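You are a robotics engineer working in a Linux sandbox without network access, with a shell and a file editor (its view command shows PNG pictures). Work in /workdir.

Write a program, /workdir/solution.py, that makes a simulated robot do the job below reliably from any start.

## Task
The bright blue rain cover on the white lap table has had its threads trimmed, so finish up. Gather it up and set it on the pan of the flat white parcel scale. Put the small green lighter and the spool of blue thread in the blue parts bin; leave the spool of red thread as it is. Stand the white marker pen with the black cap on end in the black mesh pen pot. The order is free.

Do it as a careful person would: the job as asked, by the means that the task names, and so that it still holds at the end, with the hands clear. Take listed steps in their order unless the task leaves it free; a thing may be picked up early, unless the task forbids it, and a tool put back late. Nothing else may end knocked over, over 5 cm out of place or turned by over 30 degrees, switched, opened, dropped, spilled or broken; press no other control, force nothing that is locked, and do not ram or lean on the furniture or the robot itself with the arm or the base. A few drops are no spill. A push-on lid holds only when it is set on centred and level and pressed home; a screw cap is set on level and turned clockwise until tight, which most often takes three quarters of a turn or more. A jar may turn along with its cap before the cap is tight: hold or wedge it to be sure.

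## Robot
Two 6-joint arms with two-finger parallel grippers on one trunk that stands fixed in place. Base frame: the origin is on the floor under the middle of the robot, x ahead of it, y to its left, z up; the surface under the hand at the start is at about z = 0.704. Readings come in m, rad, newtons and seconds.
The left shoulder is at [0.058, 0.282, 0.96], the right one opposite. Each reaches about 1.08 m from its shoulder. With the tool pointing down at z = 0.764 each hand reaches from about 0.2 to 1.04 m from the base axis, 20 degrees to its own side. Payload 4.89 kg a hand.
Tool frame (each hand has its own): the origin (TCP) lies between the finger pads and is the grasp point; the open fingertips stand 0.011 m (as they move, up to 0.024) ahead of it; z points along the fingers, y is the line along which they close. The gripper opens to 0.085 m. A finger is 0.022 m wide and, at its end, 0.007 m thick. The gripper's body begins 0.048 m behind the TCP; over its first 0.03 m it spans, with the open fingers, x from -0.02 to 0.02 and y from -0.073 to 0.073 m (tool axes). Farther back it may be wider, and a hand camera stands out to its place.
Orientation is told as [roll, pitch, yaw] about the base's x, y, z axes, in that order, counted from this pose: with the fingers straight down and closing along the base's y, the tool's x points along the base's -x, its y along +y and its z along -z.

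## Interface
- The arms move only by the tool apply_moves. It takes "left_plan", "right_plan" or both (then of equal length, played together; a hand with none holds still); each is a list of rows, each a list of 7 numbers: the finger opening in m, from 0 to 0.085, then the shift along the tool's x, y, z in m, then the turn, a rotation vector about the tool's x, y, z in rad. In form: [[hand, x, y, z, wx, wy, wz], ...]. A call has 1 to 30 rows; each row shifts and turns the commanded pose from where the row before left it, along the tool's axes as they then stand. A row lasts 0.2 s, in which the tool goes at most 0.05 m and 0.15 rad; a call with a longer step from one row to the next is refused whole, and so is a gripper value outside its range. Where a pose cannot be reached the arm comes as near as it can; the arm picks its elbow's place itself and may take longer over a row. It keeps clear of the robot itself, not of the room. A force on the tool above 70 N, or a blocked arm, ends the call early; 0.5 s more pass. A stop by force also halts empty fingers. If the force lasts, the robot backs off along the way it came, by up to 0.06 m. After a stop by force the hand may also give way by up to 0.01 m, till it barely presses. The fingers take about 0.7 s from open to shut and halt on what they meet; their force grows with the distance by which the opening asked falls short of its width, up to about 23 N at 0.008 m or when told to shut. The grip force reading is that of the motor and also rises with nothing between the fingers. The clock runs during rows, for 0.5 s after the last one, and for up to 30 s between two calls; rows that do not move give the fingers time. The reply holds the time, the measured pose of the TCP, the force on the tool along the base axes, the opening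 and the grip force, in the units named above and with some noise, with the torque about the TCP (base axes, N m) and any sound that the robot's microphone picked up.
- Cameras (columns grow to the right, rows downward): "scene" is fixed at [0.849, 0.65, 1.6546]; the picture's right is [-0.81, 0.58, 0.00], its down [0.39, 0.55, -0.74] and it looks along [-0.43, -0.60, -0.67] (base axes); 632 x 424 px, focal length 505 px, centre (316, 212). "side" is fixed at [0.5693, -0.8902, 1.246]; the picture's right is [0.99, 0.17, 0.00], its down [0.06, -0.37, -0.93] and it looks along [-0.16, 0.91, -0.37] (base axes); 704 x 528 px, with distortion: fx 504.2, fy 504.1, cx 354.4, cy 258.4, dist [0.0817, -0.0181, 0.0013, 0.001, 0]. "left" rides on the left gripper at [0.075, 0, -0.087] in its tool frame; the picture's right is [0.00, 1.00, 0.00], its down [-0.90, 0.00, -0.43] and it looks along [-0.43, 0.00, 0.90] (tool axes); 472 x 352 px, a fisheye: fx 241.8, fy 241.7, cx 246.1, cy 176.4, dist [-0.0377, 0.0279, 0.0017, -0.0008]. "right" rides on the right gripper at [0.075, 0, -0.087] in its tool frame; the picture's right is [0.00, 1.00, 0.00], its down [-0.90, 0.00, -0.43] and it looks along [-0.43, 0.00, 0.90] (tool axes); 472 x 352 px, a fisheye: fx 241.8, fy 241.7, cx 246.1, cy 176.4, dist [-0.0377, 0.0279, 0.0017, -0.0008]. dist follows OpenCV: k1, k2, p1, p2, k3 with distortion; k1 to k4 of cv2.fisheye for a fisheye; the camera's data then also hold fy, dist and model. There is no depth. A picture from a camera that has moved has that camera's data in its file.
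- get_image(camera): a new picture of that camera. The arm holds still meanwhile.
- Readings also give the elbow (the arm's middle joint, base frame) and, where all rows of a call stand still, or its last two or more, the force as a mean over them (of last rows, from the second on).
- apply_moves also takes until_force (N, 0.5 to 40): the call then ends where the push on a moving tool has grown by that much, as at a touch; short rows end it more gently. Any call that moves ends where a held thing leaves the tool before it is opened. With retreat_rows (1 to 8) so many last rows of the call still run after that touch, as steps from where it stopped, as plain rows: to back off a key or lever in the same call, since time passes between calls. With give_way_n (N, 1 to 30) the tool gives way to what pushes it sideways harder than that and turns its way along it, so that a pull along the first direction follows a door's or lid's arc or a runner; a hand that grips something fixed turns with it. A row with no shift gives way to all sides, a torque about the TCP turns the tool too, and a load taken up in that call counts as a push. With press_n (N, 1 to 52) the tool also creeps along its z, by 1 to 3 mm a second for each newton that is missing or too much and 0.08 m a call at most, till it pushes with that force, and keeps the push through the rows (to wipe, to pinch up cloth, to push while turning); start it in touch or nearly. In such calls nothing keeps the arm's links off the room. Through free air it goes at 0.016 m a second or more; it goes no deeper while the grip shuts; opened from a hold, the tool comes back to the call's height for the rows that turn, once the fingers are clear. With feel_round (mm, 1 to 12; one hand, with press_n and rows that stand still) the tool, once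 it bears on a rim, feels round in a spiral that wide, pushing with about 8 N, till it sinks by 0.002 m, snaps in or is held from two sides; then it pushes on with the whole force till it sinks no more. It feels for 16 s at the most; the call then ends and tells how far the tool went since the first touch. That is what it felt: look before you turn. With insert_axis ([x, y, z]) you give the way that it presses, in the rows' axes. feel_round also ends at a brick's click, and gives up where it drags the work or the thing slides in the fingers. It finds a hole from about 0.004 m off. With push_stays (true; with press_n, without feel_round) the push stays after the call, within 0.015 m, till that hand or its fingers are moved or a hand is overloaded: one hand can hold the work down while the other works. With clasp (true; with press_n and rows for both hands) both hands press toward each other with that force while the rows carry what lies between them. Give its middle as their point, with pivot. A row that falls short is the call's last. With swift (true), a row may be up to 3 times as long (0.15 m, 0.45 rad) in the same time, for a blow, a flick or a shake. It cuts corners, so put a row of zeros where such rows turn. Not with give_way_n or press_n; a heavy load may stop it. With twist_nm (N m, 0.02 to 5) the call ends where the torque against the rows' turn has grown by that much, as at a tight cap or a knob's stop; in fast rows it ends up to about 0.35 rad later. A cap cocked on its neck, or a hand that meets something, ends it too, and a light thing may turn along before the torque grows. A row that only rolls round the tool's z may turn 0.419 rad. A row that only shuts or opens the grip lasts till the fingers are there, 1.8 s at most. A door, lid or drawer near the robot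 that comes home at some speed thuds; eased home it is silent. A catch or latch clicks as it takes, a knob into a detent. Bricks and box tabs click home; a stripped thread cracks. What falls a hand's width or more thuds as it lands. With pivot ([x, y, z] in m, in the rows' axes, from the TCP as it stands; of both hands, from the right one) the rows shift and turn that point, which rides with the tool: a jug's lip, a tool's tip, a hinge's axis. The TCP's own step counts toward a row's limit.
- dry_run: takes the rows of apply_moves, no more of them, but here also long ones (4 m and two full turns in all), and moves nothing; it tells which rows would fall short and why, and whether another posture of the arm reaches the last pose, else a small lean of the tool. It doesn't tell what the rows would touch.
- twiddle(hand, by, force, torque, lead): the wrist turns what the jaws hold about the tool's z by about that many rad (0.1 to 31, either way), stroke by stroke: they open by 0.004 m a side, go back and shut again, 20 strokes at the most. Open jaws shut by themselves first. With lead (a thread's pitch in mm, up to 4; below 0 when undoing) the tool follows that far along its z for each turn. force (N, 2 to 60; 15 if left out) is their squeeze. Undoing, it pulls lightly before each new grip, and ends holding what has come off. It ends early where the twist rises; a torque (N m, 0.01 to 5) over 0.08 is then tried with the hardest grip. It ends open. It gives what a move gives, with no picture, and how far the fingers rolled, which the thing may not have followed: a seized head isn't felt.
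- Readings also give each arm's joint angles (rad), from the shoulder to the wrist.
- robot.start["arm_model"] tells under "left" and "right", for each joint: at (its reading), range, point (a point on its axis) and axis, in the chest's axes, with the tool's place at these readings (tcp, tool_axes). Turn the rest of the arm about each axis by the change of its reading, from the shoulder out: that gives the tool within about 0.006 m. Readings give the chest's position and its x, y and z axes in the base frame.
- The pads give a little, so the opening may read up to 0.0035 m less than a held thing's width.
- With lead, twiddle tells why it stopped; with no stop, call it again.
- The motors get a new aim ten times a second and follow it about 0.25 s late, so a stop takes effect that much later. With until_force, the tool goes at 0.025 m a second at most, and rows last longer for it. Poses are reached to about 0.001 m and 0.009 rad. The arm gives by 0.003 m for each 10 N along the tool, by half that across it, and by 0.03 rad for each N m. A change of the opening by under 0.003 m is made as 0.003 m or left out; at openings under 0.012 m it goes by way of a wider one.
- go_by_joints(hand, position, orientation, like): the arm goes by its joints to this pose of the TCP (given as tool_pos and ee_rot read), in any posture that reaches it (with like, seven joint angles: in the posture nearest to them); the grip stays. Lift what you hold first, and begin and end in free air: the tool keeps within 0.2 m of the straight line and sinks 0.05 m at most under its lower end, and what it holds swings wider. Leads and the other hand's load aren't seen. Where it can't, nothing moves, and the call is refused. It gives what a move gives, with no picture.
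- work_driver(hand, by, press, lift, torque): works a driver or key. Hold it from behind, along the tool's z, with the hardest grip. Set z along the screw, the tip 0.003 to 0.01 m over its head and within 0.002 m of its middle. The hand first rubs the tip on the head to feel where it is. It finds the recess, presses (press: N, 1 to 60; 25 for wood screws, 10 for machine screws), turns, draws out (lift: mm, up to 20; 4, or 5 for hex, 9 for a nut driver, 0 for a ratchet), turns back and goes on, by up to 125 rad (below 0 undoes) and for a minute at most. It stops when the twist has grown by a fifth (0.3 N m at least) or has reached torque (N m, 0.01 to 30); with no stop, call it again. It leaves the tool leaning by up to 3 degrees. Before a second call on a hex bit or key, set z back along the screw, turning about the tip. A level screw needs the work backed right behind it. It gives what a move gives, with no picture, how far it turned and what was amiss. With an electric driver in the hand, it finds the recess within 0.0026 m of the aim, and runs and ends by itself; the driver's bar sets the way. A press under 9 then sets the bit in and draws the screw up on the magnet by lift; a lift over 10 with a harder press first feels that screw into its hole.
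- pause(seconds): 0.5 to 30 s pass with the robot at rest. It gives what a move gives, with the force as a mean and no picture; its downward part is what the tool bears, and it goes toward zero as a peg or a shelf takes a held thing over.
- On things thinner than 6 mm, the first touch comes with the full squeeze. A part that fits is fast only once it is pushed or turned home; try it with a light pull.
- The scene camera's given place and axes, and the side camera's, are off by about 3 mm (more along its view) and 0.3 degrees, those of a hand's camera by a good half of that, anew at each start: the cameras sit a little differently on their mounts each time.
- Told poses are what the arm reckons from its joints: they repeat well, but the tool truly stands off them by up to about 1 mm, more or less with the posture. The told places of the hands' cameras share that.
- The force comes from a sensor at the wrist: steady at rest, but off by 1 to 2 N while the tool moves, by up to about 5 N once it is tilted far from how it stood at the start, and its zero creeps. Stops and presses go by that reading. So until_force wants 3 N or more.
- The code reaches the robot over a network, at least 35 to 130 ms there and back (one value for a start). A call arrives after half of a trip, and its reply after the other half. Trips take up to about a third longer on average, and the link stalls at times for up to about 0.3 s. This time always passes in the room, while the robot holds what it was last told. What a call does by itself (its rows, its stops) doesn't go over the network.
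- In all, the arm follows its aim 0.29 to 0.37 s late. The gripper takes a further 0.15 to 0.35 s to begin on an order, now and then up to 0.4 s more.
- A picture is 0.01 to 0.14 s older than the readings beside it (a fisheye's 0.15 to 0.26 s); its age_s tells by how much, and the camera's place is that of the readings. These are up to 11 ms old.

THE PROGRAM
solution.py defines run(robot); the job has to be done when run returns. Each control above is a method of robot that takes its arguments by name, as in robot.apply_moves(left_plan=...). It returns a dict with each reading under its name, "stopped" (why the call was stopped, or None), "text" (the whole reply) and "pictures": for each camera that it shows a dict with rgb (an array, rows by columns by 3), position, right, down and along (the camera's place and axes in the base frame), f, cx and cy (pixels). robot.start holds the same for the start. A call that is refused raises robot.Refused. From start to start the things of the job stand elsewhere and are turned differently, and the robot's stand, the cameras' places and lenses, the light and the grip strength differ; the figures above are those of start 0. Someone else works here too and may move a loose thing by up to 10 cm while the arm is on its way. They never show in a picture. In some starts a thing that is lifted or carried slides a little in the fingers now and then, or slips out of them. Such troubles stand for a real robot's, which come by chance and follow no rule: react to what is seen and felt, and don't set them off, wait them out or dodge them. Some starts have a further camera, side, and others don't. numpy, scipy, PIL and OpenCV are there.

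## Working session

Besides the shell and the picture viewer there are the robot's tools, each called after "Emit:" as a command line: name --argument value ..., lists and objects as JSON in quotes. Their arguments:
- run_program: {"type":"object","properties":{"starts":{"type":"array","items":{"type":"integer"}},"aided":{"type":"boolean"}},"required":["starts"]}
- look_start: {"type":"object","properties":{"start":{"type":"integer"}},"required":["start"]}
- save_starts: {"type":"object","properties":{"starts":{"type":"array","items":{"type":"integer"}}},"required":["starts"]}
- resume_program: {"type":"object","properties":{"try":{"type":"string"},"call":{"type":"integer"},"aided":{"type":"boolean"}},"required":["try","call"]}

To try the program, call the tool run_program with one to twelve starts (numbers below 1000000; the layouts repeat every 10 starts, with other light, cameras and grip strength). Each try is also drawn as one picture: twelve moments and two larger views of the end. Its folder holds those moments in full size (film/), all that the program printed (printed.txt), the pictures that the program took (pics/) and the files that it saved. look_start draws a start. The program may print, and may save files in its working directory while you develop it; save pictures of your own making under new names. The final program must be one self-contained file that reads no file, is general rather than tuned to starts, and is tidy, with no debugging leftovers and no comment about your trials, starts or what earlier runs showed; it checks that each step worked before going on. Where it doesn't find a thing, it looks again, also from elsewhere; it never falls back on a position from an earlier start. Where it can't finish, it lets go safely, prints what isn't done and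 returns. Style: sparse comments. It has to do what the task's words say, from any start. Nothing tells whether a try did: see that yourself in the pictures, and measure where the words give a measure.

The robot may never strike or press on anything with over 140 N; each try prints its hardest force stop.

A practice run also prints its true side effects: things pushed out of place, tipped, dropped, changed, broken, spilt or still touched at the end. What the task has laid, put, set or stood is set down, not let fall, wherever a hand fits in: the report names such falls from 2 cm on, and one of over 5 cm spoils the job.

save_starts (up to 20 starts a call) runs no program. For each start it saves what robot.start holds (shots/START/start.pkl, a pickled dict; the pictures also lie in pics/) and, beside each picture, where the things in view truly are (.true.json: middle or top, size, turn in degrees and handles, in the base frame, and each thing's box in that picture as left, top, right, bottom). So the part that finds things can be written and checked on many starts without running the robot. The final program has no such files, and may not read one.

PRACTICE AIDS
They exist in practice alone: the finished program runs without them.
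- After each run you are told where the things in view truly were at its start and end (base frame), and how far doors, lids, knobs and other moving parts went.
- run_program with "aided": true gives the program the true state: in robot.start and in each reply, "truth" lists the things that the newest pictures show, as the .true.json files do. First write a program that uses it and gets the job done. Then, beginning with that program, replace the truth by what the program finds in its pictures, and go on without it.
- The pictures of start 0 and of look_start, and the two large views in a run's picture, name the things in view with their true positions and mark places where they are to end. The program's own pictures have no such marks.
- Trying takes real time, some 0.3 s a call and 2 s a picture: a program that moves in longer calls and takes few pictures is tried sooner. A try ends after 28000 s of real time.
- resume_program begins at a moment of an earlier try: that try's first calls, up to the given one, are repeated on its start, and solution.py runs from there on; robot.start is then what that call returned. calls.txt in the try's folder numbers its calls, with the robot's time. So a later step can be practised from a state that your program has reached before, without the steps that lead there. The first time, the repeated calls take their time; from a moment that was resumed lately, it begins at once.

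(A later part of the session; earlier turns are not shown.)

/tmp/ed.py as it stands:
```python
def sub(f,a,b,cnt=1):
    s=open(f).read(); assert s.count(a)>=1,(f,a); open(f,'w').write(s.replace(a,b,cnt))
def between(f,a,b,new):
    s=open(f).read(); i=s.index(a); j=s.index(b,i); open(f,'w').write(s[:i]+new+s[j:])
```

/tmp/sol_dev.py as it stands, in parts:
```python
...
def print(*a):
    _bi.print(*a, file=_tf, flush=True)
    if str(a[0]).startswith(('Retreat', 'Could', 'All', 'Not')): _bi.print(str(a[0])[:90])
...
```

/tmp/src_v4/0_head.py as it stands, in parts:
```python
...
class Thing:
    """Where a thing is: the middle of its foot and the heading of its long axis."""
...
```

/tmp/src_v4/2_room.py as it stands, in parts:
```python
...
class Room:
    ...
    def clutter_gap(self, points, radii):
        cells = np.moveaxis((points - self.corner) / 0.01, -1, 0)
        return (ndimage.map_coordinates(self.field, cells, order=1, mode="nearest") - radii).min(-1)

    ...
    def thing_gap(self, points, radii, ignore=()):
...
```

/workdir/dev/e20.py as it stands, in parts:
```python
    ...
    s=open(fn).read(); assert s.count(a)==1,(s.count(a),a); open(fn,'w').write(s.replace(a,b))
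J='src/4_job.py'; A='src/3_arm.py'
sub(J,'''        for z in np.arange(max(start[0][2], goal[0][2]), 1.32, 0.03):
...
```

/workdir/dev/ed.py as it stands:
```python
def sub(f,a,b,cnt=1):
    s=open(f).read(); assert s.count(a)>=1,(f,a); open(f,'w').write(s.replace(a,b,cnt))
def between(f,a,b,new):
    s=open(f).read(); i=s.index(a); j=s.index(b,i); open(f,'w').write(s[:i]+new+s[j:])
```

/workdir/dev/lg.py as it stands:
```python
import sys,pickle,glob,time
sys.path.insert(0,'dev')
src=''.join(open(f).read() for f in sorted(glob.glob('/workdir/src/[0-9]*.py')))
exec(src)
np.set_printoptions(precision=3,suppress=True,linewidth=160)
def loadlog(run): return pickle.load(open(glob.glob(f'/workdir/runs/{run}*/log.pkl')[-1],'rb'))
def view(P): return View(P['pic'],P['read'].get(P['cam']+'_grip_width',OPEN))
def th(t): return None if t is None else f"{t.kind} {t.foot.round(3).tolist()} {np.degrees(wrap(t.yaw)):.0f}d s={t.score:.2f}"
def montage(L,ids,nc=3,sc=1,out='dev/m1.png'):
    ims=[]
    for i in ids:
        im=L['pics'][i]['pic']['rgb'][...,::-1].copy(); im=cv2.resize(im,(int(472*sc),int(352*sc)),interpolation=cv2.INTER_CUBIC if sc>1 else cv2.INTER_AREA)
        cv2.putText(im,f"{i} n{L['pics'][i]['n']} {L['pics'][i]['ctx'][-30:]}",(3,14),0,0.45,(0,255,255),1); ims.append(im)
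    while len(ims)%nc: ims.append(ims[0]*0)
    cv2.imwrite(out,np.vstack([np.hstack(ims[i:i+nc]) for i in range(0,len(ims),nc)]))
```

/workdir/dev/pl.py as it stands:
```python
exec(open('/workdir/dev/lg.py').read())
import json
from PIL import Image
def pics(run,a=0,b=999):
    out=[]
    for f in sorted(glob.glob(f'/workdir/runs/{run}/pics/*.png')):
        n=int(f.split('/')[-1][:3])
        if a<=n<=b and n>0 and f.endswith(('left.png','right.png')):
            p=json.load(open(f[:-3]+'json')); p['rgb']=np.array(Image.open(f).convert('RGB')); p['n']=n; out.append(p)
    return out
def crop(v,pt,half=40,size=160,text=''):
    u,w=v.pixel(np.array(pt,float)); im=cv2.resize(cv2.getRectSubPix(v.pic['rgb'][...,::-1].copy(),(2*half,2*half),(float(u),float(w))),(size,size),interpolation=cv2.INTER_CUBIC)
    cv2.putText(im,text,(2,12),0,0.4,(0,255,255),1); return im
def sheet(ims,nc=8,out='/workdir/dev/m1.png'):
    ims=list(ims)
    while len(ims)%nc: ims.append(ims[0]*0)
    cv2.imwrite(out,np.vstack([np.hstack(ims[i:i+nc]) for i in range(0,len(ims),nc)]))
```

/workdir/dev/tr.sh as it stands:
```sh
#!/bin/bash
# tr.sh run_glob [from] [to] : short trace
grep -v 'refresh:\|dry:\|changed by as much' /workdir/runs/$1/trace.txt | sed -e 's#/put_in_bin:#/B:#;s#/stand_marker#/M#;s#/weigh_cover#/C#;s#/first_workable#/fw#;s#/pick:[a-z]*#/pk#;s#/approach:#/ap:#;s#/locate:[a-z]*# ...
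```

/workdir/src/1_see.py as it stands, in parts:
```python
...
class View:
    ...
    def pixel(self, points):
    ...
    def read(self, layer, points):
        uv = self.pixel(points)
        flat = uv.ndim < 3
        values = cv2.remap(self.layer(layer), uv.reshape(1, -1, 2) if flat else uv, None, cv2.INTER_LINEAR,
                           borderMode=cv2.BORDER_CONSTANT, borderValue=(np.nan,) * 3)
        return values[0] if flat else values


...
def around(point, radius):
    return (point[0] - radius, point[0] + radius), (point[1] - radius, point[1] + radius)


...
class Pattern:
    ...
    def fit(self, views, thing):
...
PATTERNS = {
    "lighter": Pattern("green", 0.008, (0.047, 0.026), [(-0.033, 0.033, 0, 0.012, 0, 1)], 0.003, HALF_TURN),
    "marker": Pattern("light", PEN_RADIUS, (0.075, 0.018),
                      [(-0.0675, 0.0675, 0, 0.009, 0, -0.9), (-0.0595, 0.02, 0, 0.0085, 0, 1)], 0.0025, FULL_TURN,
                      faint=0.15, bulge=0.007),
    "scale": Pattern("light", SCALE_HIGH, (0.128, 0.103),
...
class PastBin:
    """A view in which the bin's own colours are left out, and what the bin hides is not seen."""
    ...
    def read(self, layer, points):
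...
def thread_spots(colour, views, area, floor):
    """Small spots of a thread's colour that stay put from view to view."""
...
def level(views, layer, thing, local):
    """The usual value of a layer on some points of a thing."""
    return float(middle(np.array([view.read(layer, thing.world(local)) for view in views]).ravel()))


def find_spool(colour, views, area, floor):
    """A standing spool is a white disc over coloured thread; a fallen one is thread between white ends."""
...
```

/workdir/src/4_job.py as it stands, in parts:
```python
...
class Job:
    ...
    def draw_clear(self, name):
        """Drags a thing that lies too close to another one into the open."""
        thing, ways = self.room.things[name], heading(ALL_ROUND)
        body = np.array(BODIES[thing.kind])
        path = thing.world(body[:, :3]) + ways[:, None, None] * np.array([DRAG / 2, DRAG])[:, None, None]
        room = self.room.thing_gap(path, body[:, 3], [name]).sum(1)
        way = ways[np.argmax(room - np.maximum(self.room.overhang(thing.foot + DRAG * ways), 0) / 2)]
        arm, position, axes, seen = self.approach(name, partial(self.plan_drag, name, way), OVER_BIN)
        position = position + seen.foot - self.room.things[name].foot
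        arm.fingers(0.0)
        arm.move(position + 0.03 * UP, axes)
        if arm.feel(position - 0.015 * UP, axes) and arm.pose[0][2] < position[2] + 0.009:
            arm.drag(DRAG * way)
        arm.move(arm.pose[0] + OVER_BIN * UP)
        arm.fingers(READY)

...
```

View /workdir/start0/pics/000_scene.png

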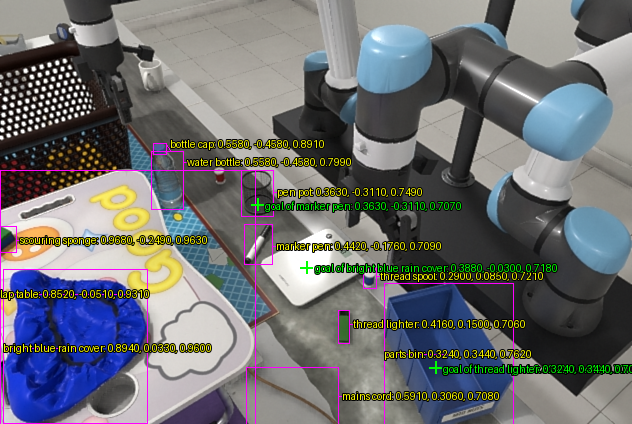

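```bash
cd /workdir; cat > /tmp/e.py <<'E'
import sys; sys.path.insert(0,'dev')
from ed import *
sub('src/4_job.py','''        room = self.room.thing_gap(path, body[:, 3], [name]).sum(1)
''','''        room = np.minimum(self.room.thing_gap(path, body[:, 3], [name]), self.room.clutter_gap(path, body[:, 3])).sum(1)
''')
sub('dev/x_wall.py','NSET=1','NSET=2')
E
python3 /tmp/e.py; ./build.sh dev dev/x_wall.py; awk 'length>120' src/*.py
```

```text
1623 solution.py
        turned, skew, along, pitch, roll = options(turns, skews, (-shift, 0, shift), np.arange(-pitch, pitch + 0.1, 0.2),
        liking = (10 * np.arccos(np.clip((axes @ upright)[:, 2], -1, 1)) + 0.3 * np.abs(wrap(yaw - arm.facing(position)))
```

Emit:
run_program --starts '[3,9,2,8,13,19]' --aided true

```text
start 3: the program ran to its end; ended at 351 s after 191 calls; force stops 0; side effects: none; picture: runs/021_start3/film.png
truly, at the start (base frame, m): marker pen middle [0.446, -0.174, 0.71], turned -8.0 degrees; pen pot middle [0.313, -0.485, 0.749], turned 1.0 degrees; thread spool middle [0.45, 0.206, 0.721], turned -176.0 degrees; parts bin middle [0.335, 0.388, 0.762], turned -61.0 degrees; thread lighter middle [0.299, 0.186, 0.706], turned 160.0 degrees; bright blue rain cover middle [0.894, 0.033, 0.96], its own corners (two of the hem, then the upper outer ends) [[0.809, 0.12, 0.967], [0.803, -0.018, 0.959], [0.954, -0.12, 0.971], [0.999, 0.147, 0.959]], the middle of its top edge [0.983, 0.017, 0.953], 90% lying open; parcel scale pan top [0.388, -0.03, 0.718], turned -90.0 degrees; bottle cap middle [0.558, -0.458, 0.891], turned 110.0 degrees; lap table middle [0.852, -0.051, 0.931], turned -90.0 degrees; mains cord middle [0.591, 0.306, 0.708]; USB connector middle [0.598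, 0.422, 0.703], turned 91.0 degrees
truly, at the end (base frame, m): marker pen middle [0.446, -0.174, 0.71], turned -8.0 degrees; pen pot middle [0.313, -0.485, 0.749], turned 1.0 degrees; thread spool middle [0.376, 0.392, 0.718], turned -108.0 degrees; parts bin middle [0.333, 0.391, 0.763], turned -62.0 degrees; thread lighter middle [0.294, 0.385, 0.71], turned 167.0 degrees; bright blue rain cover middle [0.894, 0.033, 0.96], its own corners (two of the hem, then the upper outer ends) [[0.809, 0.12, 0.967], [0.803, -0.018, 0.959], [0.954, -0.12, 0.971], [0.999, 0.147, 0.959]], the middle of its top edge [0.983, 0.017, 0.953], 90% lying open; parcel scale pan top [0.388, -0.03, 0.718], turned -90.0 degrees; USB charger middle [0.586, 0.546, 0.748], turned -95.0 degrees; USB connector middle [0.598, 0.422, 0.703], turned 91.0 degrees; mains cord middle [0.591, 0.306, 0.708]; white extension plug middle [0.59, 0.588, 0.73], turned -95.0 degrees; USB charger middle [0.594, 0.631, 0.748], turned -95.0 degrees; long power strip middle [0.594, 0.624, 0.718], turned -95.0 degrees; bottle cap middle [0.558, -0.458, 0.891], turned 110.0 degrees; phone charger middle [0.598, 0.674, 0.748], turned -95.0 degrees; packed parcel middle [0.692, 0.508, 0.717]
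truly, parts that move: parcel scale tare button slides from 0 (shut) to 2 (open) mm: -0 at the start, -0 to -0 on the way, -0 at the end; left folding leg turns from 0 (shut) to 96 (open) degrees: -0 at the start, -0 to -0 on the way, -0 at the end
Retreating: the right hand was stopped: stopped in row 10 (right hand): the held thing lef
Retreating: the right hand was stopped: stopped in row 4 (right hand): the held thing left
All done.

start 9: the program ran to its end; ended at 323 s after 212 calls; force stops 0; side effects: none; picture: runs/021_start9/film.png
truly, at the start (base frame, m): marker pen middle [0.344, -0.091, 0.709], turned -134.0 degrees; pen pot middle [0.226, -0.112, 0.749], turned 39.0 degrees; thread spool middle [0.65, 0.146, 0.721], turned 26.0 degrees; parts bin middle [0.798, 0.346, 0.762], turned -139.0 degrees; thread lighter middle [0.652, 0.282, 0.706], turned -76.0 degrees; bright blue rain cover middle [0.938, -0.255, 0.96], its own corners (two of the hem, then the upper outer ends) [[0.939, -0.134, 0.967], [0.838, -0.227, 0.959], [0.872, -0.406, 0.971], [1.093, -0.249, 0.959]], the middle of its top edge [0.99, -0.33, 0.953], 90% lying open; parcel scale pan top [0.536, 0.058, 0.718], turned -135.0 degrees; bottle cap middle [0.354, -0.365, 0.891], turned 65.0 degrees; lap table middle [0.849, -0.285, 0.931], turned -135.0 degrees; water bottle middle [0.354, -0.365, 0.799], turned 65.0 degrees
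truly, at the end (base frame, m): marker pen middle [0.344, -0.091, 0.709], turned -134.0 degrees; pen pot middle [0.226, -0.112, 0.749], turned 39.0 degrees; thread spool middle [0.768, 0.37, 0.718], turned 130.0 degrees; parts bin middle [0.798, 0.346, 0.763], turned -139.0 degrees; thread lighter middle [0.807, 0.295, 0.71], turned 92.0 degrees; bright blue rain cover middle [0.938, -0.255, 0.96], its own corners (two of the hem, then the upper outer ends) [[0.939, -0.134, 0.967], [0.838, -0.227, 0.959], [0.872, -0.406, 0.971], [1.093, -0.249, 0.959]], the middle of its top edge [0.99, -0.33, 0.953], 90% lying open; parcel scale pan top [0.536, 0.058, 0.718], turned -135.0 degrees; USB charger middle [1.083, 0.325, 0.748], turned -140.0 degrees; mains cord middle [0.917, 0.152, 0.708]; USB connector middle [1.004, 0.229, 0.703], turned 46.0 degrees; scouring sponge middle [0.792, -0.507, 0.963]; white extension plug middle [1.116, 0.352, 0.73], turned -140.0 degrees; USB charger middle [1.149, 0.38, 0.748], turned -140.0 degrees; long power strip middle [1.144, 0.375, 0.718], turned -140.0 degrees
truly, parts that move: parcel scale tare button slides from 0 (shut) to 2 (open) mm: -0 at the start, -0 to -0 on the way, -0 at the end; left folding leg turns from 0 (shut) to 96 (open) degrees: -0 at the start, -0 to -0 on the way, -0 at the end
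All done.

start 2: the program ran to its end; ended at 462 s after 288 calls; force stops 0; side effects: none; picture: runs/021_start2/film.png
truly, at the start (base frame, m): marker pen middle [0.291, -0.248, 0.709], turned 121.0 degrees; pen pot middle [0.278, -0.386, 0.749], turned -44.0 degrees; thread spool middle [0.333, 0.101, 0.721], turned -167.0 degrees; parts bin middle [0.295, 0.328, 0.763], turned 53.0 degrees; thread lighter middle [0.256, 0.138, 0.706], turned -21.0 degrees; bright blue rain cover middle [0.844, -0.017, 0.96], its own corners (two of the hem, then the upper outer ends) [[0.759, 0.07, 0.967], [0.753, -0.068, 0.959], [0.904, -0.17, 0.971], [0.949, 0.097, 0.959]], the middle of its top edge [0.933, -0.033, 0.953], 90% lying open; parcel scale pan top [0.338, -0.08, 0.718], turned -90.0 degrees; bottle cap middle [0.508, -0.508, 0.891], turned 110.0 degrees; parcel scale tare button middle [0.234, -0.135, 0.719], slid to -0.0 (shut 0.0, open 0.002); parcel scale middle [0.32, -0.08, 0.709], turned -90.0 degrees; mains cord middle [0.541, 0.256, 0.708]; water bottle middle [0.508, -0.508, 0.799], turned 110.0 degrees; thread spool middle [0.35, -0.52, 0.721], turned -90.0 degrees; USB connector middle [0.548, 0.372, 0.703], turned 91.0 degrees; USB charger middle [0.536, 0.496, 0.748], turned -95.0 degrees; white extension plug middle [0.54, 0.538, 0.73], turned -95.0 degrees
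truly, at the end (base frame, m): marker pen middle [0.291, -0.248, 0.709], turned 121.0 degrees; pen pot middle [0.278, -0.386, 0.749], turned -44.0 degrees; thread spool middle [0.309, 0.288, 0.718], turned 135.0 degrees; parts bin middle [0.295, 0.328, 0.763], turned 53.0 degrees; thread lighter middle [0.244, 0.332, 0.71], turned 6.0 degrees; bright blue rain cover middle [0.844, -0.017, 0.96], its own corners (two of the hem, then the upper outer ends) [[0.759, 0.07, 0.967], [0.753, -0.068, 0.959], [0.904, -0.17, 0.971], [0.949, 0.097, 0.959]], the middle of its top edge [0.933, -0.033, 0.953], 90% lying open; parcel scale pan top [0.338, -0.08, 0.718], turned -90.0 degrees; USB charger middle [0.536, 0.496, 0.748], turned -95.0 degrees; mains cord middle [0.541, 0.256, 0.708]; USB connector middle [0.548, 0.372, 0.703], turned 91.0 degrees; white extension plug middle [0.54, 0.538, 0.73], turned -95.0 degrees; USB charger middle [0.544, 0.581, 0.748], turned -95.0 degrees; bottle cap middle [0.508, -0.508, 0.891], turned 110.0 degrees; long power strip middle [0.544, 0.574, 0.718], turned -95.0 degrees; phone charger middle [0.548, 0.624, 0.748], turned -95.0 degrees; packed parcel middle [0.642, 0.458, 0.717]
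truly, parts that move: parcel scale tare button slides from 0 (shut) to 2 (open) mm: -0 at the start, -0 to -0 on the way, -0 at the end; left folding leg turns from 0 (shut) to 96 (open) degrees: -0 at the start, -0 to -0 on the way, -0 at the end
Retreating: there is no room for the hand
Retreating: there is no room for the hand
All done.

start 8: the program ran to its end; ended at 560 s after 357 calls; force stops 0; side effects: none; picture: runs/021_start8/film.png
truly, at the start (base frame, m): marker pen middle [0.377, -0.217, 0.709], turned 127.0 degrees; pen pot middle [0.27, -0.109, 0.749], turned 45.0 degrees; thread spool middle [0.689, 0.016, 0.721], turned -118.0 degrees; parts bin middle [0.856, 0.279, 0.762], turned -3.0 degrees; thread lighter middle [0.575, 0.192, 0.706], turned -14.0 degrees; bright blue rain cover middle [0.938, -0.326, 0.96], its own corners (two of the hem, then the upper outer ends) [[0.94, -0.204, 0.967], [0.838, -0.298, 0.959], [0.872, -0.476, 0.971], [1.093, -0.32, 0.959]], the middle of its top edge [0.99, -0.4, 0.953], 90% lying open; parcel scale pan top [0.536, -0.013, 0.718], turned -135.0 degrees; lap table middle [0.849, -0.356, 0.931], turned -135.0 degrees; bottle cap middle [0.354, -0.436, 0.891], turned 65.0 degrees; scouring sponge middle [0.792, -0.578, 0.963]; parcel scale middle [0.523, 0.0, 0.709], turned -135.0 degrees
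truly, at the end (base frame, m): marker pen middle [0.377, -0.217, 0.709], turned 127.0 degrees; pen pot middle [0.27, -0.109, 0.749], turned 45.0 degrees; thread spool middle [0.755, 0.247, 0.714], turned -97.0 degrees; parts bin middle [0.856, 0.279, 0.763], turned -3.0 degrees; thread lighter middle [0.847, 0.327, 0.71], turned -49.0 degrees; bright blue rain cover middle [0.938, -0.326, 0.96], its own corners (two of the hem, then the upper outer ends) [[0.94, -0.204, 0.967], [0.838, -0.298, 0.959], [0.872, -0.476, 0.971], [1.093, -0.32, 0.959]], the middle of its top edge [0.99, -0.4, 0.953], 90% lying open; parcel scale pan top [0.536, -0.013, 0.718], turned -135.0 degrees; USB charger middle [1.083, 0.254, 0.748], turned -140.0 degrees; USB connector middle [1.004, 0.159, 0.703], turned 46.0 degrees; mains cord middle [0.917, 0.082, 0.708]; white extension plug middle [1.116, 0.282, 0.73], turned -140.0 degrees; USB charger middle [1.149, 0.309, 0.748], turned -140.0 degrees; scouring sponge middle [0.792, -0.578, 0.963]; long power strip middle [1.144, 0.305, 0.718], turned -140.0 degrees; packed parcel middle [1.131, 0.152, 0.717]; phone charger middle [1.182, 0.337, 0.748], turned -140.0 degrees
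truly, parts that move: parcel scale tare button slides from 0 (shut) to 2 (open) mm: -0 at the start, -0 to -0 on the way, -0 at the end; long power strip switch turns from -11 (shut) to 11 (open) degrees: 11 at the start, 11 to 11 on the way, 11 at the end; left folding leg turns from 0 (shut) to 96 (open) degrees: -0 at the start, -0 to -0 on the way, -0 at the end
Retreating: the spool was not found
Retreating: the spool was not found
Retreating: the spool was not found
Not done: spool

start 13: the program ran to its end; ended at 427 s after 231 calls; force stops 0; side effects: none; picture: runs/021_start13/film.png
truly, at the start (base frame, m): marker pen middle [0.446, -0.174, 0.71], turned -8.0 degrees; pen pot middle [0.313, -0.485, 0.749], turned 1.0 degrees; thread spool middle [0.45, 0.206, 0.721], turned -176.0 degrees; parts bin middle [0.335, 0.388, 0.762], turned -61.0 degrees; thread lighter middle [0.299, 0.186, 0.706], turned 160.0 degrees; bright blue rain cover middle [0.894, 0.033, 0.96], its own corners (two of the hem, then the upper outer ends) [[0.809, 0.12, 0.967], [0.803, -0.018, 0.959], [0.954, -0.12, 0.971], [0.999, 0.147, 0.959]], the middle of its top edge [0.983, 0.017, 0.953], 90% lying open; parcel scale pan top [0.388, -0.03, 0.718], turned -90.0 degrees; lap table middle [0.852, -0.051, 0.931], turned -90.0 degrees; bottle cap middle [0.558, -0.458, 0.891], turned 110.0 degrees; mains cord middle [0.591, 0.306, 0.708]; mains plug middle [0.65, 0.085, 0.725], turned -90.0 degrees
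truly, at the end (base frame, m): marker pen middle [0.446, -0.174, 0.71], turned -8.0 degrees; pen pot middle [0.313, -0.485, 0.749], turned 1.0 degrees; thread spool middle [0.355, 0.394, 0.718], turned 165.0 degrees; parts bin middle [0.334, 0.386, 0.763], turned -60.0 degrees; thread lighter middle [0.304, 0.37, 0.71], turned -105.0 degrees; bright blue rain cover middle [0.894, 0.033, 0.96], its own corners (two of the hem, then the upper outer ends) [[0.809, 0.12, 0.967], [0.803, -0.018, 0.959], [0.954, -0.12, 0.971], [0.999, 0.147, 0.959]], the middle of its top edge [0.983, 0.017, 0.953], 90% lying open; parcel scale pan top [0.388, -0.03, 0.718], turned -90.0 degrees; USB charger middle [0.586, 0.546, 0.748], turned -95.0 degrees; USB connector middle [0.598, 0.422, 0.703], turned 91.0 degrees; mains cord middle [0.591, 0.306, 0.708]; white extension plug middle [0.59, 0.588, 0.73], turned -95.0 degrees; USB charger middle [0.594, 0.631, 0.748], turned -95.0 degrees; bottle cap middle [0.558, -0.458, 0.891], turned 110.0 degrees; long power strip middle [0.594, 0.624, 0.718], turned -95.0 degrees; phone charger middle [0.598, 0.674, 0.748], turned -95.0 degrees
truly, parts that move: parcel scale tare button slides from 0 (shut) to 2 (open) mm: -0 at the start, -0 to -0 on the way, -0 at the end; left folding leg turns from 0 (shut) to 96 (open) degrees: -0 at the start, -0 to -0 on the way, -0 at the end
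All done.

start 19: the program ran to its end; ended at 309 s after 202 calls; force stops 0; side effects: none; picture: runs/021_start19/film.png
truly, at the start (base frame, m): marker pen middle [0.344, -0.09, 0.709], turned -134.0 degrees; pen pot middle [0.226, -0.112, 0.749], turned 39.0 degrees; thread spool middle [0.65, 0.146, 0.721], turned 26.0 degrees; parts bin middle [0.798, 0.347, 0.762], turned -139.0 degrees; thread lighter middle [0.652, 0.282, 0.706], turned -76.0 degrees; bright blue rain cover middle [0.938, -0.255, 0.96], its own corners (two of the hem, then the upper outer ends) [[0.94, -0.134, 0.967], [0.838, -0.227, 0.959], [0.872, -0.405, 0.971], [1.093, -0.249, 0.959]], the middle of its top edge [0.99, -0.33, 0.953], 90% lying open; parcel scale pan top [0.536, 0.058, 0.718], turned -135.0 degrees; bottle cap middle [0.354, -0.365, 0.891], turned 65.0 degrees; lap table middle [0.849, -0.285, 0.931], turned -135.0 degrees
truly, at the end (base frame, m): marker pen middle [0.344, -0.09, 0.709], turned -134.0 degrees; pen pot middle [0.226, -0.112, 0.749], turned 39.0 degrees; thread spool middle [0.784, 0.39, 0.718], turned -5.0 degrees; parts bin middle [0.798, 0.347, 0.763], turned -139.0 degrees; thread lighter middle [0.812, 0.289, 0.71], turned 90.0 degrees; bright blue rain cover middle [0.938, -0.255, 0.96], its own corners (two of the hem, then the upper outer ends) [[0.94, -0.134, 0.967], [0.838, -0.227, 0.959], [0.872, -0.405, 0.971], [1.093, -0.249, 0.959]], the middle of its top edge [0.99, -0.33, 0.953], 90% lying open; parcel scale pan top [0.536, 0.058, 0.718], turned -135.0 degrees; USB charger middle [1.083, 0.325, 0.748], turned -140.0 degrees; mains cord middle [0.917, 0.152, 0.708]; scouring sponge middle [0.792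, -0.507, 0.963]; white extension plug middle [1.116, 0.352, 0.73], turned -140.0 degrees; USB charger middle [1.149, 0.38, 0.748], turned -140.0 degrees
truly, parts that move: parcel scale tare button slides from 0 (shut) to 2 (open) mm: -0 at the start, -0 to -0 on the way, -0 at the end; left folding leg turns from 0 (shut) to 96 (open) degrees: -0 at the start, -0 to -0 on the way, -0 at the end
All done.
```

```bash
cd /workdir; for s in 3 2; do echo "== $s"; bash dev/tr.sh 021_start$s 9 | grep -v "loc bin\|is_in_bin:[a-z]* bin" | cut -c1-150; done
```

```text
== 3
[52] t=74.0 /loc lighter [0.294,0.19,0.701] 161d s=0.97
[54] t=80.4 /fw right p=[0.335,0.228,0.729] z=[-0.41,0.05,-0.91] x=[-0.89,-0.24,0.39] cost=23.9
[55] t=80.4 /pk/ap:lighter/fw right p=[0.297,0.185,0.729] z=[-0.23,0.35,-0.91] x=[-0.76,0.52,0.39] cost=0.2
[58] t=87.6 /pk/ap:lighter lighter [0.292,0.189,0.701] 160d s=0.97
[63] t=98.2 /pk w=0.025
   [65] TRUE thread lighter: [0.299,0.186,0.796] -> [0.33,0.256,0.707] tilt 7
   [65] t=101.3 stop: stopped in row 10 (right hand): the held thing left the tool; the commanded [0.3343,0.2272,0.8888] [1.0,0.1,0.0] 0.0
Retreating: the right hand was stopped: stopped in row 10 (right hand): the held thing left the tool; the commanded pose is now the measured one
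[67] t=103.1 /recover/let_go [0.3343,0.2272,0.8888]
SETUP lighter FAILED
[75] t=118.6 /B:lighter/loc lighter [0.325,0.258,0.701] 0d s=0.86
[77] t=125.2 /B:lighter/pk/ap:lighter/fw right p=[0.35,0.254,0.729] z=[-0.33,0.25,-0.91] x=[-0.89,0.24,0.39] cost=24.1
[80] t=132.3 /B:lighter/pk/ap:lighter lighter [0.323,0.259,0.701] -2d s=0.97
   [84] TRUE thread lighter: [0.33,0.258,0.706] -> [0.332,0.262,0.706] tilt 0
[85] t=142.9 /B:lighter/pk w=0.025
[86] t=142.9 /B:lighter/ap:bin/fw right p=[0.305,0.381,0.754] z=[-0.13,0.07,-0.99] x=[-0.95,0.26,0.15] cost=9.7
[90] t=147.3 /B:lighter/ap:bin bin [0.33,0.393,0.701] -152d s=0.93
   [91] TRUE thread lighter: [0.294,0.383,0.874] -> [0.294,0.384,0.728] tilt 16
   [92] TRUE thread lighter: [0.294,0.384,0.728] -> [0.294,0.385,0.72] tilt 12
   [94] TRUE thread lighter: [0.294,0.385,0.721] -> [0.294,0.385,0.71] tilt 0
[94] t=157.2 /B:lighter/let_go [0.3051,0.3815,0.7495]
[100] t=170.4 /is_in_bin:lighter True
[106] t=176.9 /loc spool [0.45,0.207,0.701] 0d s=0.82
[108] t=182.7 /pk/ap:spool/fw right p=[0.452,0.209,0.724] z=[-0.14,-0.14,-0.98] x=[-0.69,-0.69,0.2] cost=14.6
[111] t=189.7 /pk/ap:spool spool [0.448,0.206,0.701] 0d s=0.78
[116] t=200.3 /pk w=0.0273
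   [118] TRUE thread spool: [0.456,0.214,0.815] -> [0.455,0.214,0.724] tilt 44
   [120] TRUE thread spool: [0.455,0.214,0.724] -> [0.451,0.206,0.714] tilt 90
[120] t=209.5 /let_go [0.4493,0.2079,0.735]
[127] t=224.5 /loc lying spool [0.451,0.208,0.701] 48d s=0.77
[129] t=230.8 /fw right p=[0.418,0.316,0.722] z=[-0.28,0.49,-0.83] x=[0.41,-0.72,-0.56] cost=25.4
[130] t=230.8 /pk/ap:spool/fw right p=[0.462,0.197,0.722] z=[-0.42,0.37,-0.83] x=[0.62,-0.55,-0.56] cost=8.0
[136] t=244.8 /pk/ap:spool/loc lying spool [0.45,0.208,0.701] 46d s=0.79
[137] t=244.8 /pk/ap:spool/fw right p=[0.461,0.197,0.722] z=[-0.41,0.39,-0.83] x=[0.6,-0.57,-0.56] cost=5.4
[140] t=252.4 /pk/ap:spool lying spool [0.449,0.205,0.701] 48d s=0.77
   [145] TRUE thread spool: [0.45,0.205,0.714] -> [0.458,0.214,0.715] tilt 93
   [145] t=264.2 stop: stopped in row 4 (right hand): the held thing left the tool; the commanded  [0.4601,0.1946,0.8164] [0.2,0.3,0.1] 0.032
Retreating: the right hand was stopped: stopped in row 4 (right hand): the held thing left the tool; the commanded pose is now the measured one
[150] t=270.1 /recover/let_go [0.4603,0.1949,0.8165]
SETUP spool FAILED
[158] t=287.6 /B:spool/loc lying spool [0.456,0.212,0.701] 48d s=0.76
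[160] t=294.4 /B:spool/pk/ap:spool/fw right p=[0.458,0.214,0.724] z=[-0.13,-0.15,-0.98] x=[-0.65,-0.73,0.2] cost=14.5
[163] t=301.3 /B:spool/pk/ap:spool lying spool [0.455,0.213,0.701] 49d s=0.87
[168] t=311.9 /B:spool/pk w=0.0164
[169] t=311.9 /B:spool/ap:bin/fw right p=[0.381,0.405,0.736] z=[0.26,-0.14,-0.96] x=[0.95,-0.13,0.28] cost=11.3
[178] t=323.5 /B:spool/ap:bin/fw right p=[0.374,0.392,0.736] z=[0.26,-0.14,-0.96] x=[0.92,-0.27,0.29] cost=9.0
[181] t=327.1 /B:spool/ap:bin bin [0.335,0.387,0.701] -152d s=0.98
   [182] TRUE thread spool: [0.377,0.391,0.873] -> [0.377,0.391,0.732] tilt 84
   [183] TRUE thread spool: [0.377,0.391,0.732] -> [0.377,0.391,0.72] tilt 84
[185] t=337.4 /B:spool/let_go [0.3734,0.3928,0.7328]
[191] t=350.7 /is_in_bin:spool True
All done.
== 2
[53] t=78.5 /loc lighter [0.261,0.135,0.701] 159d s=0.97
[55] t=85.8 /fw right p=[0.243,0.195,0.728] z=[-0.12,0.4,-0.91] x=[-0.58,0.72,0.39] cost=26.4
[56] t=85.8 /pk/ap:lighter/fw right p=[0.264,0.13,0.728] z=[-0.21,0.36,-0.91] x=[-0.74,0.55,0.39] cost=0.2
[59] t=92.5 /pk/ap:lighter lighter [0.264,0.135,0.701] 159d s=0.96
   [63] TRUE thread lighter: [0.256,0.138,0.706] -> [0.254,0.142,0.706] tilt 0
   [64] INHAND thread lighter [-0.004  0.     0.024] -> [ 0.007 -0.002  0.03 ] /pk
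[64] t=103.1 /pk w=0.0248
   [67] TRUE thread lighter: [0.235,0.211,0.864] -> [0.235,0.209,0.744] tilt 0
   [68] TRUE thread lighter: [0.235,0.209,0.744] -> [0.235,0.21,0.706] tilt 0
[70] t=111.2 /let_go [0.243,0.1945,0.7305]
[76] t=126.3 /loc lighter [0.241,0.206,0.701] 128d s=0.96
Retreating: there is no room for the hand
SETUP lighter FAILED
[108] t=144.5 /B:lighter/loc lighter [0.238,0.205,0.701] 128d s=0.97
[110] t=152.4 /B:lighter/pk/ap:lighter/fw right p=[0.252,0.184,0.728] z=[-0.13,0.39,-0.91] x=[-0.6,0.7,0.39] cost=24.6
[113] t=159.3 /B:lighter/pk/ap:lighter lighter [0.24,0.203,0.701] 128d s=0.97
[118] t=169.7 /B:lighter/pk w=0.0248
[119] t=169.7 /B:lighter/ap:bin/fw right p=[0.276,0.33,0.738] z=[-0.39,0.2,-0.9] x=[-0.92,-0.18,0.35] cost=9.5
[124] t=176.3 /B:lighter/ap:bin bin [0.294,0.327,0.701] -37d s=0.95
   [125] TRUE thread lighter: [0.243,0.331,0.864] -> [0.244,0.331,0.721] tilt 7
   [126] TRUE thread lighter: [0.244,0.331,0.721] -> [0.244,0.331,0.713] tilt 7
[128] t=186.2 /B:lighter/let_go [0.2773,0.3306,0.737]
[134] t=199.6 /is_in_bin:lighter True
[140] t=206.6 /loc spool [0.332,0.1,0.701] 0d s=0.82
[142] t=213.3 /pk/ap:spool/fw right p=[0.334,0.102,0.723] z=[-0.14,-0.14,-0.98] x=[-0.69,-0.69,0.2] cost=14.8
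   [144] TRUE thread spool: [0.333,0.101,0.721] -> [0.382,0.062,0.721] tilt 0
   [145] TRUE thread spool: [0.382,0.062,0.721] -> [0.392,0.054,0.721] tilt 0
   [146] TRUE thread spool: [0.392,0.054,0.721] -> [0.4,0.047,0.721] tilt 0
[148] t=225.2 /pk/ap:spool/loc spool [0.4,0.047,0.701] 0d s=0.77
[149] t=225.2 /pk/ap:spool/fw right p=[0.401,0.049,0.723] z=[-0.05,-0.19,-0.98] x=[-0.25,-0.95,0.2] cost=15.0
[152] t=233.7 /pk/ap:spool spool [0.402,0.047,0.701] 0d s=0.81
[157] t=244.1 /pk w=0.0271
   [159] TRUE thread spool: [0.404,0.057,0.813] -> [0.404,0.057,0.724] tilt 47
   [161] TRUE thread spool: [0.404,0.057,0.724] -> [0.398,0.052,0.714] tilt 90
[161] t=252.9 /let_go [0.4025,0.0507,0.7357]
[167] t=262.3 /loc lying spool [0.401,0.052,0.701] 74d s=0.78
[168] t=262.3 /fw right p=[0.418,0.232,0.723] z=[-0.18,0.09,-0.98] x=[-0.89,0.42,0.2] cost=17.0
[169] t=262.3 /pk/ap:spool/fw right p=[0.404,0.061,0.723] z=[-0.06,-0.19,-0.98] x=[-0.27,-0.94,0.2] cost=0.0
[172] t=270.1 /pk/ap:spool lying spool [0.4,0.052,0.701] 74d s=0.87
[177] t=280.4 /pk w=0.0271
   [180] TRUE thread spool: [0.409,0.238,0.868] -> [0.409,0.236,0.749] tilt 90
   [181] TRUE thread spool: [0.409,0.236,0.749] -> [0.409,0.237,0.714] tilt 90
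[183] t=291.2 /let_go [0.4177,0.2316,0.7283]
SETUP spool any lying spool [0.409 0.236 0.701]
SETUP spool ok
[192] t=309.5 /B:spool/loc lying spool [0.409,0.238,0.701] 150d s=0.77
[194] t=318.4 /B:spool/pk/ap:spool/fw right p=[0.417,0.233,0.723] z=[-0.17,0.1,-0.98] x=[-0.85,0.49,0.2] cost=16.2
[200] t=329.3 /B:spool/pk/ap:spool/loc lying spool [0.413,0.239,0.701] 152d s=0.78
[201] t=329.3 /B:spool/pk/ap:spool/fw right p=[0.416,0.238,0.723] z=[-0.18,0.09,-0.98] x=[-0.87,0.46,0.2] cost=19.6
[204] t=336.1 /B:spool/pk/ap:spool lying spool [0.415,0.236,0.701] 149d s=0.69
[209] t=346.5 /B:spool/pk w=0.0269
Retreating: there is no room for the hand
   [238] TRUE thread spool: [0.41,0.238,0.804] -> [0.408,0.239,0.714] tilt 90
   [240] TRUE thread spool: [0.408,0.239,0.714] -> [0.405,0.233,0.714] tilt 90
[240] t=361.3 /recover/let_go [0.4162,0.2339,0.7276]
[251] t=384.1 /is_in_bin:spool False
[257] t=394.5 /B:spool/loc lying spool [0.41,0.232,0.701] 144d s=0.77
[259] t=401.6 /B:spool/pk/ap:spool/fw right p=[0.412,0.23,0.723] z=[-0.16,0.12,-0.98] x=[-0.8,0.57,0.2] cost=15.4
[265] t=415.0 /B:spool/pk/ap:spool/loc lying spool [0.409,0.233,0.701] 155d s=0.68
[266] t=415.0 /B:spool/pk/ap:spool/fw right p=[0.418,0.229,0.723] z=[-0.18,0.08,-0.98] x=[-0.89,0.41,0.2] cost=16.3
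[269] t=423.9 /B:spool/pk/ap:spool lying spool [0.409,0.233,0.701] 155d s=0.68
[274] t=434.3 /B:spool/pk w=0.0276
[275] t=434.3 /B:spool/ap:bin/fw right p=[0.315,0.291,0.74] z=[0.07,0.13,-0.99] x=[-0.64,-0.76,-0.15] cost=11.7
[278] t=438.6 /B:spool/ap:bin bin [0.297,0.33,0.701] -36d s=0.94
   [279] TRUE thread spool: [0.309,0.285,0.872] -> [0.307,0.286,0.729] tilt 110
   [280] TRUE thread spool: [0.307,0.286,0.729] -> [0.307,0.286,0.724] tilt 107
   [282] TRUE thread spool: [0.307,0.286,0.724] -> [0.309,0.288,0.718] tilt 90
[282] t=448.3 /B:spool/let_go [0.3144,0.2925,0.7419]
[288] t=461.4 /is_in_bin:spool True
All done.
```

```bash
cd /workdir; bash dev/tr.sh 021_start8 9 | grep -v "loc bin\|is_in_bin:[a-z]* bin" | cut -c1-130 | sed -n '/SETUP lighter ok/,$p' | head -70; grep -h "SETUP\|dragged" runs/021_start{9,13,19}/trace.txt | cut -c1-100
```

```text
SETUP lighter ok
[91] t=137.6 /B:lighter/loc lighter [0.759,0.311,0.7] 67d s=0.96
[92] t=137.6 /B:lighter/pk/draw_clear:lighter/ap:lighter/fw left p=[0.751,0.311,0.736] z=[0.56,-0.0,-0.83] x=[0.0,1.0,0.0] cost=14
[95] t=143.9 /B:lighter/pk/draw_clear:lighter/ap:lighter lighter [0.757,0.312,0.7] 66d s=0.96
   [99] TRUE thread lighter: [0.762,0.319,0.706] -> [0.728,0.319,0.706] tilt 0
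[101] t=159.4 /B:lighter/pk/draw_clear:lighter dragged
[104] t=164.0 /B:lighter/pk/loc lighter [0.723,0.312,0.7] 68d s=0.97
[105] t=164.0 /B:lighter/pk/ap:lighter/fw left p=[0.712,0.291,0.727] z=[0.21,0.13,-0.97] x=[0.35,0.92,0.2] cost=19.8
[108] t=170.7 /B:lighter/pk/ap:lighter lighter [0.722,0.312,0.7] 68d s=0.97
[113] t=182.2 /B:lighter/pk w=0.0249
[114] t=182.2 /B:lighter/ap:bin/fw left p=[0.861,0.297,0.739] z=[0.0,0.43,-0.9] x=[-0.68,0.67,0.32] cost=11.1
[119] t=189.4 /B:lighter/ap:bin bin [0.852,0.28,0.7] -93d s=0.96
   [120] TRUE thread lighter: [0.844,0.326,0.869] -> [0.845,0.327,0.723] tilt 14
   [121] TRUE thread lighter: [0.845,0.327,0.723] -> [0.845,0.327,0.717] tilt 14
   [123] TRUE thread lighter: [0.845,0.327,0.717] -> [0.847,0.327,0.71] tilt 0
[123] t=199.4 /B:lighter/let_go [0.8619,0.2977,0.7363]
[127] t=204.4 /is_in_bin:lighter True
[133] t=209.8 /loc spool [0.689,0.015,0.7] 0d s=0.77
[134] t=209.8 /pk/ap:spool/fw left p=[0.692,0.015,0.722] z=[-0.2,0.0,-0.98] x=[-0.98,-0.0,0.2] cost=14.9
[137] t=214.8 /pk/ap:spool spool [0.69,0.015,0.7] 0d s=0.73
[142] t=225.7 /pk w=0.0273
   [144] TRUE thread spool: [0.7,0.015,0.814] -> [0.701,0.015,0.724] tilt 46
   [146] TRUE thread spool: [0.701,0.015,0.724] -> [0.694,0.013,0.714] tilt 90
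[146] t=234.9 /let_go [0.6936,0.0145,0.7361]
[152] t=242.0 /loc lying spool [0.694,0.012,0.7] -1d s=0.79
[153] t=242.0 /fw left p=[0.742,0.248,0.723] z=[0.39,-0.05,-0.92] x=[-0.91,0.13,-0.39] cost=19.1
[154] t=242.0 /pk/ap:spool/fw left p=[0.681,0.013,0.723] z=[0.39,-0.0,-0.92] x=[-0.92,0.01,-0.39] cost=0.5
[157] t=246.9 /pk/ap:spool lying spool [0.694,0.012,0.7] 0d s=0.87
[162] t=257.5 /pk w=0.0275
   [166] TRUE thread spool: [0.757,0.247,0.87] -> [0.756,0.246,0.749] tilt 88
   [167] TRUE thread spool: [0.756,0.246,0.749] -> [0.756,0.247,0.715] tilt 90
[169] t=268.8 /let_go [0.7417,0.2481,0.7292]
SETUP spool any lying spool [0.755 0.247 0.7  ]
SETUP spool ok
[177] t=276.9 /B:spool/loc None
[177] t=276.9 /B:spool/loc None
[180] t=281.6 /B:spool/loc None
[180] t=281.6 /B:spool/loc None
[183] t=288.8 /B:spool/loc None
[183] t=288.8 /B:spool/loc None
[230] t=330.8 /B:spool/loc/survey floor 0.7004 shelf 0.9518
      scale: scale [0.523,-0.003,0.7] -45d s=0.84
      bin: bin [0.858,0.279,0.7] -93d s=0.97
      pot: pot [0.272,-0.112,0.7] 0d s=0.71
      red spool: spool [0.234,-0.334,0.7] 0d s=0.82
      marker: marker [0.377,-0.22,0.7] 127d s=0.85
      lighter: lighter [0.851,0.321,0.707] 135d s=0.00
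Retreating: the spool was not found
[239] t=376.7 /is_in_bin:spool False
[289] t=419.5 /B:spool/loc/survey floor 0.7004 shelf 0.9518
      scale: scale [0.523,-0.003,0.7] -45d s=0.84
      bin: bin [0.853,0.281,0.7] -93d s=0.94
      pot: pot [0.272,-0.112,0.7] 0d s=0.71
      red spool: spool [0.234,-0.334,0.7] 0d s=0.82
      marker: marker [0.377,-0.22,0.7] 127d s=0.85
      lighter: lighter [0.846,0.323,0.707] 135d s=0.00
Retreating: the spool was not found
[298] t=465.6 /is_in_bin:spool False
[348] t=513.7 /B:spool/loc/survey floor 0.7004 shelf 0.9518
      scale: scale [0.523,-0.003,0.7] -45d s=0.84
      bin: bin [0.856,0.277,0.7] -93d s=0.94
      pot: pot [0.272,-0.112,0.7] 0d s=0.71
      red spool: spool [0.234,-0.334,0.7] 0d s=0.82
      marker: marker [0.377,-0.22,0.7] 127d s=0.85
      lighter: lighter [0.849,0.319,0.707] 135d s=0.00
Retreating: the spool was not found
[357] t=560.0 /is_in_bin:spool False
Not done: spool
SETUP lighter gap 0.0024 from 0.0439
SETUP lighter ok
[105] t=167.1 /put_in_bin:lighter/pick:lighter/draw_clear:lighter dragged
SETUP spool any lying spool [0.683 0.32  0.699]
SETUP spool ok
SETUP lighter gap 0.0145 from 0.0444
SETUP lighter ok
[124] t=230.3 /put_in_bin:lighter/pick:lighter/draw_clear:lighter dragged
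SETUP spool parallel lying spool [0.466 0.426 0.7  ]
SETUP spool ok
SETUP lighter gap 0.0083 from 0.0553
SETUP lighter ok
[101] t=146.9 /put_in_bin:lighter/pick:lighter/draw_clear:lighter dragged
SETUP spool any lying spool [0.678 0.329 0.705]
SETUP spool ok
```

```bash
cd /workdir; grep -n "dry:" runs/021_start2/trace.txt | sed -n '1,3p;26,32p' | cut -c1-220; grep -c dry: runs/021_start2/trace.txt; cat > dev/t39.py <<'E'
exec(open('/workdir/dev/lg.py').read())
L=loadlog('021_start8'); ids=[i for i,P in enumerate(L['pics']) if 175<=P['n']<=184]
ims=[]
for i in ids:
    P=L['pics'][i]; v=view(P); u,w=v.pixel(np.array([0.755,0.247,0.714])).astype(int)
    im=cv2.copyMakeBorder(P['pic']['rgb'][...,::-1],50,50,50,50,0)[w:w+100,u:u+100]; ims.append(cv2.resize(im,(300,300),interpolation=cv2.INTER_CUBIC))
    box=Thing('bin',np.array([0.856,0.279,0.7]),np.radians(-93)); pv=[PastBin(v,box)]
    print(P['n'],v.eye,[th(t) for t in sorted(find_spool('blue',pv,around([0.755,0.247],0.19),0.7004),key=lambda t:-t.score)[:2]])
    print('   spots',[s.round(3).tolist()[:2] for s in thread_spots('blue',pv,around([0.755,0.247],0.19),0.7004)])
    s=PATTERNS['lying spool'].fit(pv,Thing('lying spool',np.array([0.755,0.247,0.7]),np.radians(-7))); print('   fit',th(s))
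    print('   ',level(pv,'light',s,[(x,0,0.024) for x in (-0.01,0,0.01)]),[[round(level(pv,'light',s,[(e*x,y,0.024) for y in (-0.005,0,0.005)]),2) for x in (0.018,0.02,0.022)] for e in (-1,1)])
cv2.imwrite('dev/m1.png',np.hstack(ims))
E
python3 dev/t39.py
```

```text
24:   [78] dry: right hand would fall short: row 5, 6, 7, 8, 9, 10, 11, 12, 13, 14, 15 (row 5: the arm would meet the other arm; short by 0.031 m and 0.035 rad; no clear posture reaches 
25:   [79] dry: right hand would fall short: row 13, 14, 15 (row 13: the arm would meet the robot's body; short by 0.01 m and 0.0 rad; no clear posture reaches the last pose from here; i
26:   [80] dry: right hand would fall short: row 5, 6, 10, 11, 12, 13, 14, 15 (row 5: the arm would meet the other arm; short by 0.006 m and 0.0 rad; no clear posture reaches the last po
103:   [210] dry: right hand would fall short: row 10, 11, 12, 13, 14, 15, 16, 17, 18, 19, 20 (row 10: the arm would meet the other arm; short by 0.041 m and 0.105 rad; no clear posture re
104:   [211] dry: right hand would fall short: row 10, 11, 12, 13, 14, 15, 16, 17, 18, 19, 20 (row 10: the arm would meet the other arm; short by 0.016 m and 0.035 rad; no clear posture re
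105:   [212] dry: right hand would fall short: row 9, 10, 11, 12, 13, 14, 15, 16, 17, 18, 19, 20 (row 9: the arm would meet the other arm; short by 0.021 m and 0.052 rad; no clear posture 
106:   [213] dry: right hand would fall short: row 10, 11, 12, 13, 14, 15, 16, 17, 18, 19, 20 (row 10: the arm would meet the other arm; short by 0.051 m and 0.122 rad; no clear posture re
107:   [214] dry: right hand would fall short: row 10, 11, 12, 13, 14, 15, 16, 17, 18, 19, 20 (row 10: the arm would meet the other arm; short by 0.02 m and 0.017 rad; no clear posture rea
108:   [215] dry: right hand would fall short: row 10, 11, 12, 13, 14, 15, 16, 17, 18, 19, 20 (row 10: the arm would meet the other arm; short by 0.012 m and 0.017 rad; no clear posture re
109:   [216] dry: right hand would fall short: row 9, 10, 11, 12, 13, 14, 15, 16, 17, 18, 19, 20 (row 9: the arm would meet the other arm; short by 0.013 m and 0.105 rad; no clear posture 
50
177 [0.607 0.248 0.994] ['spool [0.849, 0.06, 0.7] 0d s=0.00', 'spool [0.945, 0.269, 0.7] 0d s=0.00']
   spots [[0.754, 0.246], [0.781, 0.375], [0.778, 0.318], [0.781, 0.201], [0.565, 0.057]]
   fit lying spool [0.754, 0.246, 0.7] -5d s=0.74
    4.7283782958984375 [[5.32, 5.11, 5.03], [4.56, 4.59, 4.56]]
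180 [0.647 0.089 1.064] ['spool [0.945, 0.277, 0.7] 0d s=0.00', 'spool [0.834, 0.062, 0.7] 0d s=0.00']
   spots [[0.751, 0.243], [0.565, 0.057], [0.565, 0.108], [0.565, 0.159], [0.565, 0.21]]
   fit lying spool [0.755, 0.247, 0.7] -0d s=0.83
    4.729247093200684 [[5.46, 5.21, 5.04], [4.44, 4.52, 4.53]]
183 [0.669 0.4   1.065] ['lying spool [0.769, 0.331, 0.7] -3d s=0.02', 'spool [0.922, 0.037, 0.7] 0d s=0.00']
   spots [[0.751, 0.246], [0.778, 0.327], [0.781, 0.381], [0.565, 0.057], [0.565, 0.108]]
   fit lying spool [0.752, 0.246, 0.7] -12d s=0.82
    4.6756510734558105 [[5.27, 5.08, 5.09], [4.43, 4.49, 4.47]]
```

View /workdir/dev/m1.png

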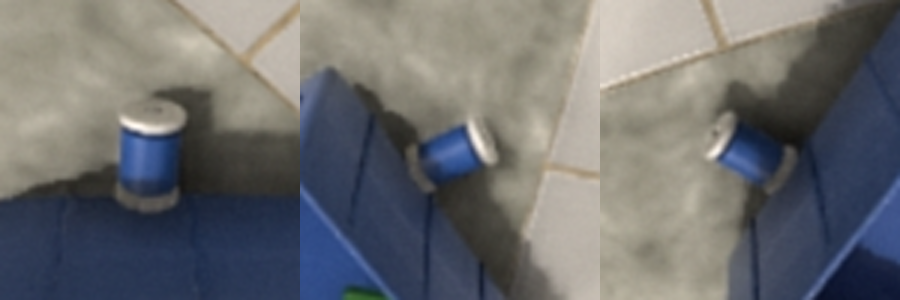

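```bash
cd /workdir; cat dev/t37.py; cat dev/t31.py; cat dev/t33.py | head -30
```

```text
exec(open('/workdir/dev/pl.py').read())
D=pickle.load(open('/tmp/ly.pkl','rb')); ims=[]; E=[]
for d in D:
    v=View(d['pic'],d['w']); pv=PastBin(v,Thing('bin',*d['box']))
    F=sorted(find_spool('blue',[pv],around(d['c']+[0.02,0.01,0],0.19),0.7),key=lambda t:-t.score); t=F[0]
    e=Thing('x',d['c'],d['yaw']).local(t.foot)[:2]*1000; a=np.degrees(wrap(2*(t.yaw-d['yaw']))/2)
    ok=t.score>0.55 and t.kind=='lying spool' and np.abs(e).max()<15
    if ok: E.append([*e,a,t.score])
    ims.append(crop(v,d['c'],28,140,f"{t.kind[:2]} {t.score:.2f} {e[0]:.0f} {e[1]:.0f} {a:.0f}d" ))
    if not ok: cv2.rectangle(ims[-1],(0,0),(139,139),(0,0,255),2)
E=np.array(E); print(len(E),'of',len(D),'rms',np.sqrt((E[:,:3]**2).mean(0)),'max',np.abs(E[:,:3]).max(0),'min score',E[:,3].min())
sheet(ims[:66],11)
exec(open('/workdir/dev/pl.py').read())
ims=[]; BX={'178':Thing('bin',np.array([0.858,0.284,0.7]),np.radians(-94)),'171':Thing('bin',np.array([0.326,0.391,0.7]),np.radians(-84))}
for run,a,b,near in (('018_start178',136,540,(0.9,0.2)),('018_start171',119,166,(0.43,0.3)),('018_start171',218,248,(0.43,0.3)),('018_start171',338,348,(0.43,0.3)),('018_start171',400,480,(0.43,0.3))):
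    for p in pics(run,a,b):
        v=View(p,READY); box=BX[run[-3:]]
        if np.linalg.norm(v.eye-[*near,0.7])>0.5: continue
        F=find('spool',[PastBin(v,box)],around(near,0.22),0.7,0.12)[:1]
        for t in F:
            print(run[-3:],p['n'],th(t)); ims.append(crop(v,t.foot+0.02*UP,text=f"{run[-3:]} {p['n']} {t.kind[:2]} {t.score:.2f}"))
        tr=np.array([0.431,0.303,0.714])
        if not F and run.endswith('171') and not through_bin(box,v.eye,tr)[0]: ims.append(crop(v,tr,text=f"MISS {p['n']}"))
sheet(ims,10)
exec(open('/workdir/dev/pl.py').read())
D=pickle.load(open('/tmp/bin.pkl','rb')); seen=set(); bad=[]
for run,p,foot,yaw,old in D:
    if old or (run.endswith('178') and p['n']>=136): seen.add(run)
    if lies_in_bin('spool',View(p,READY),Thing('bin',foot,yaw))!=(run in seen): bad.append((run,p['n'],run in seen))
print(len(D),'wrong',bad)
```

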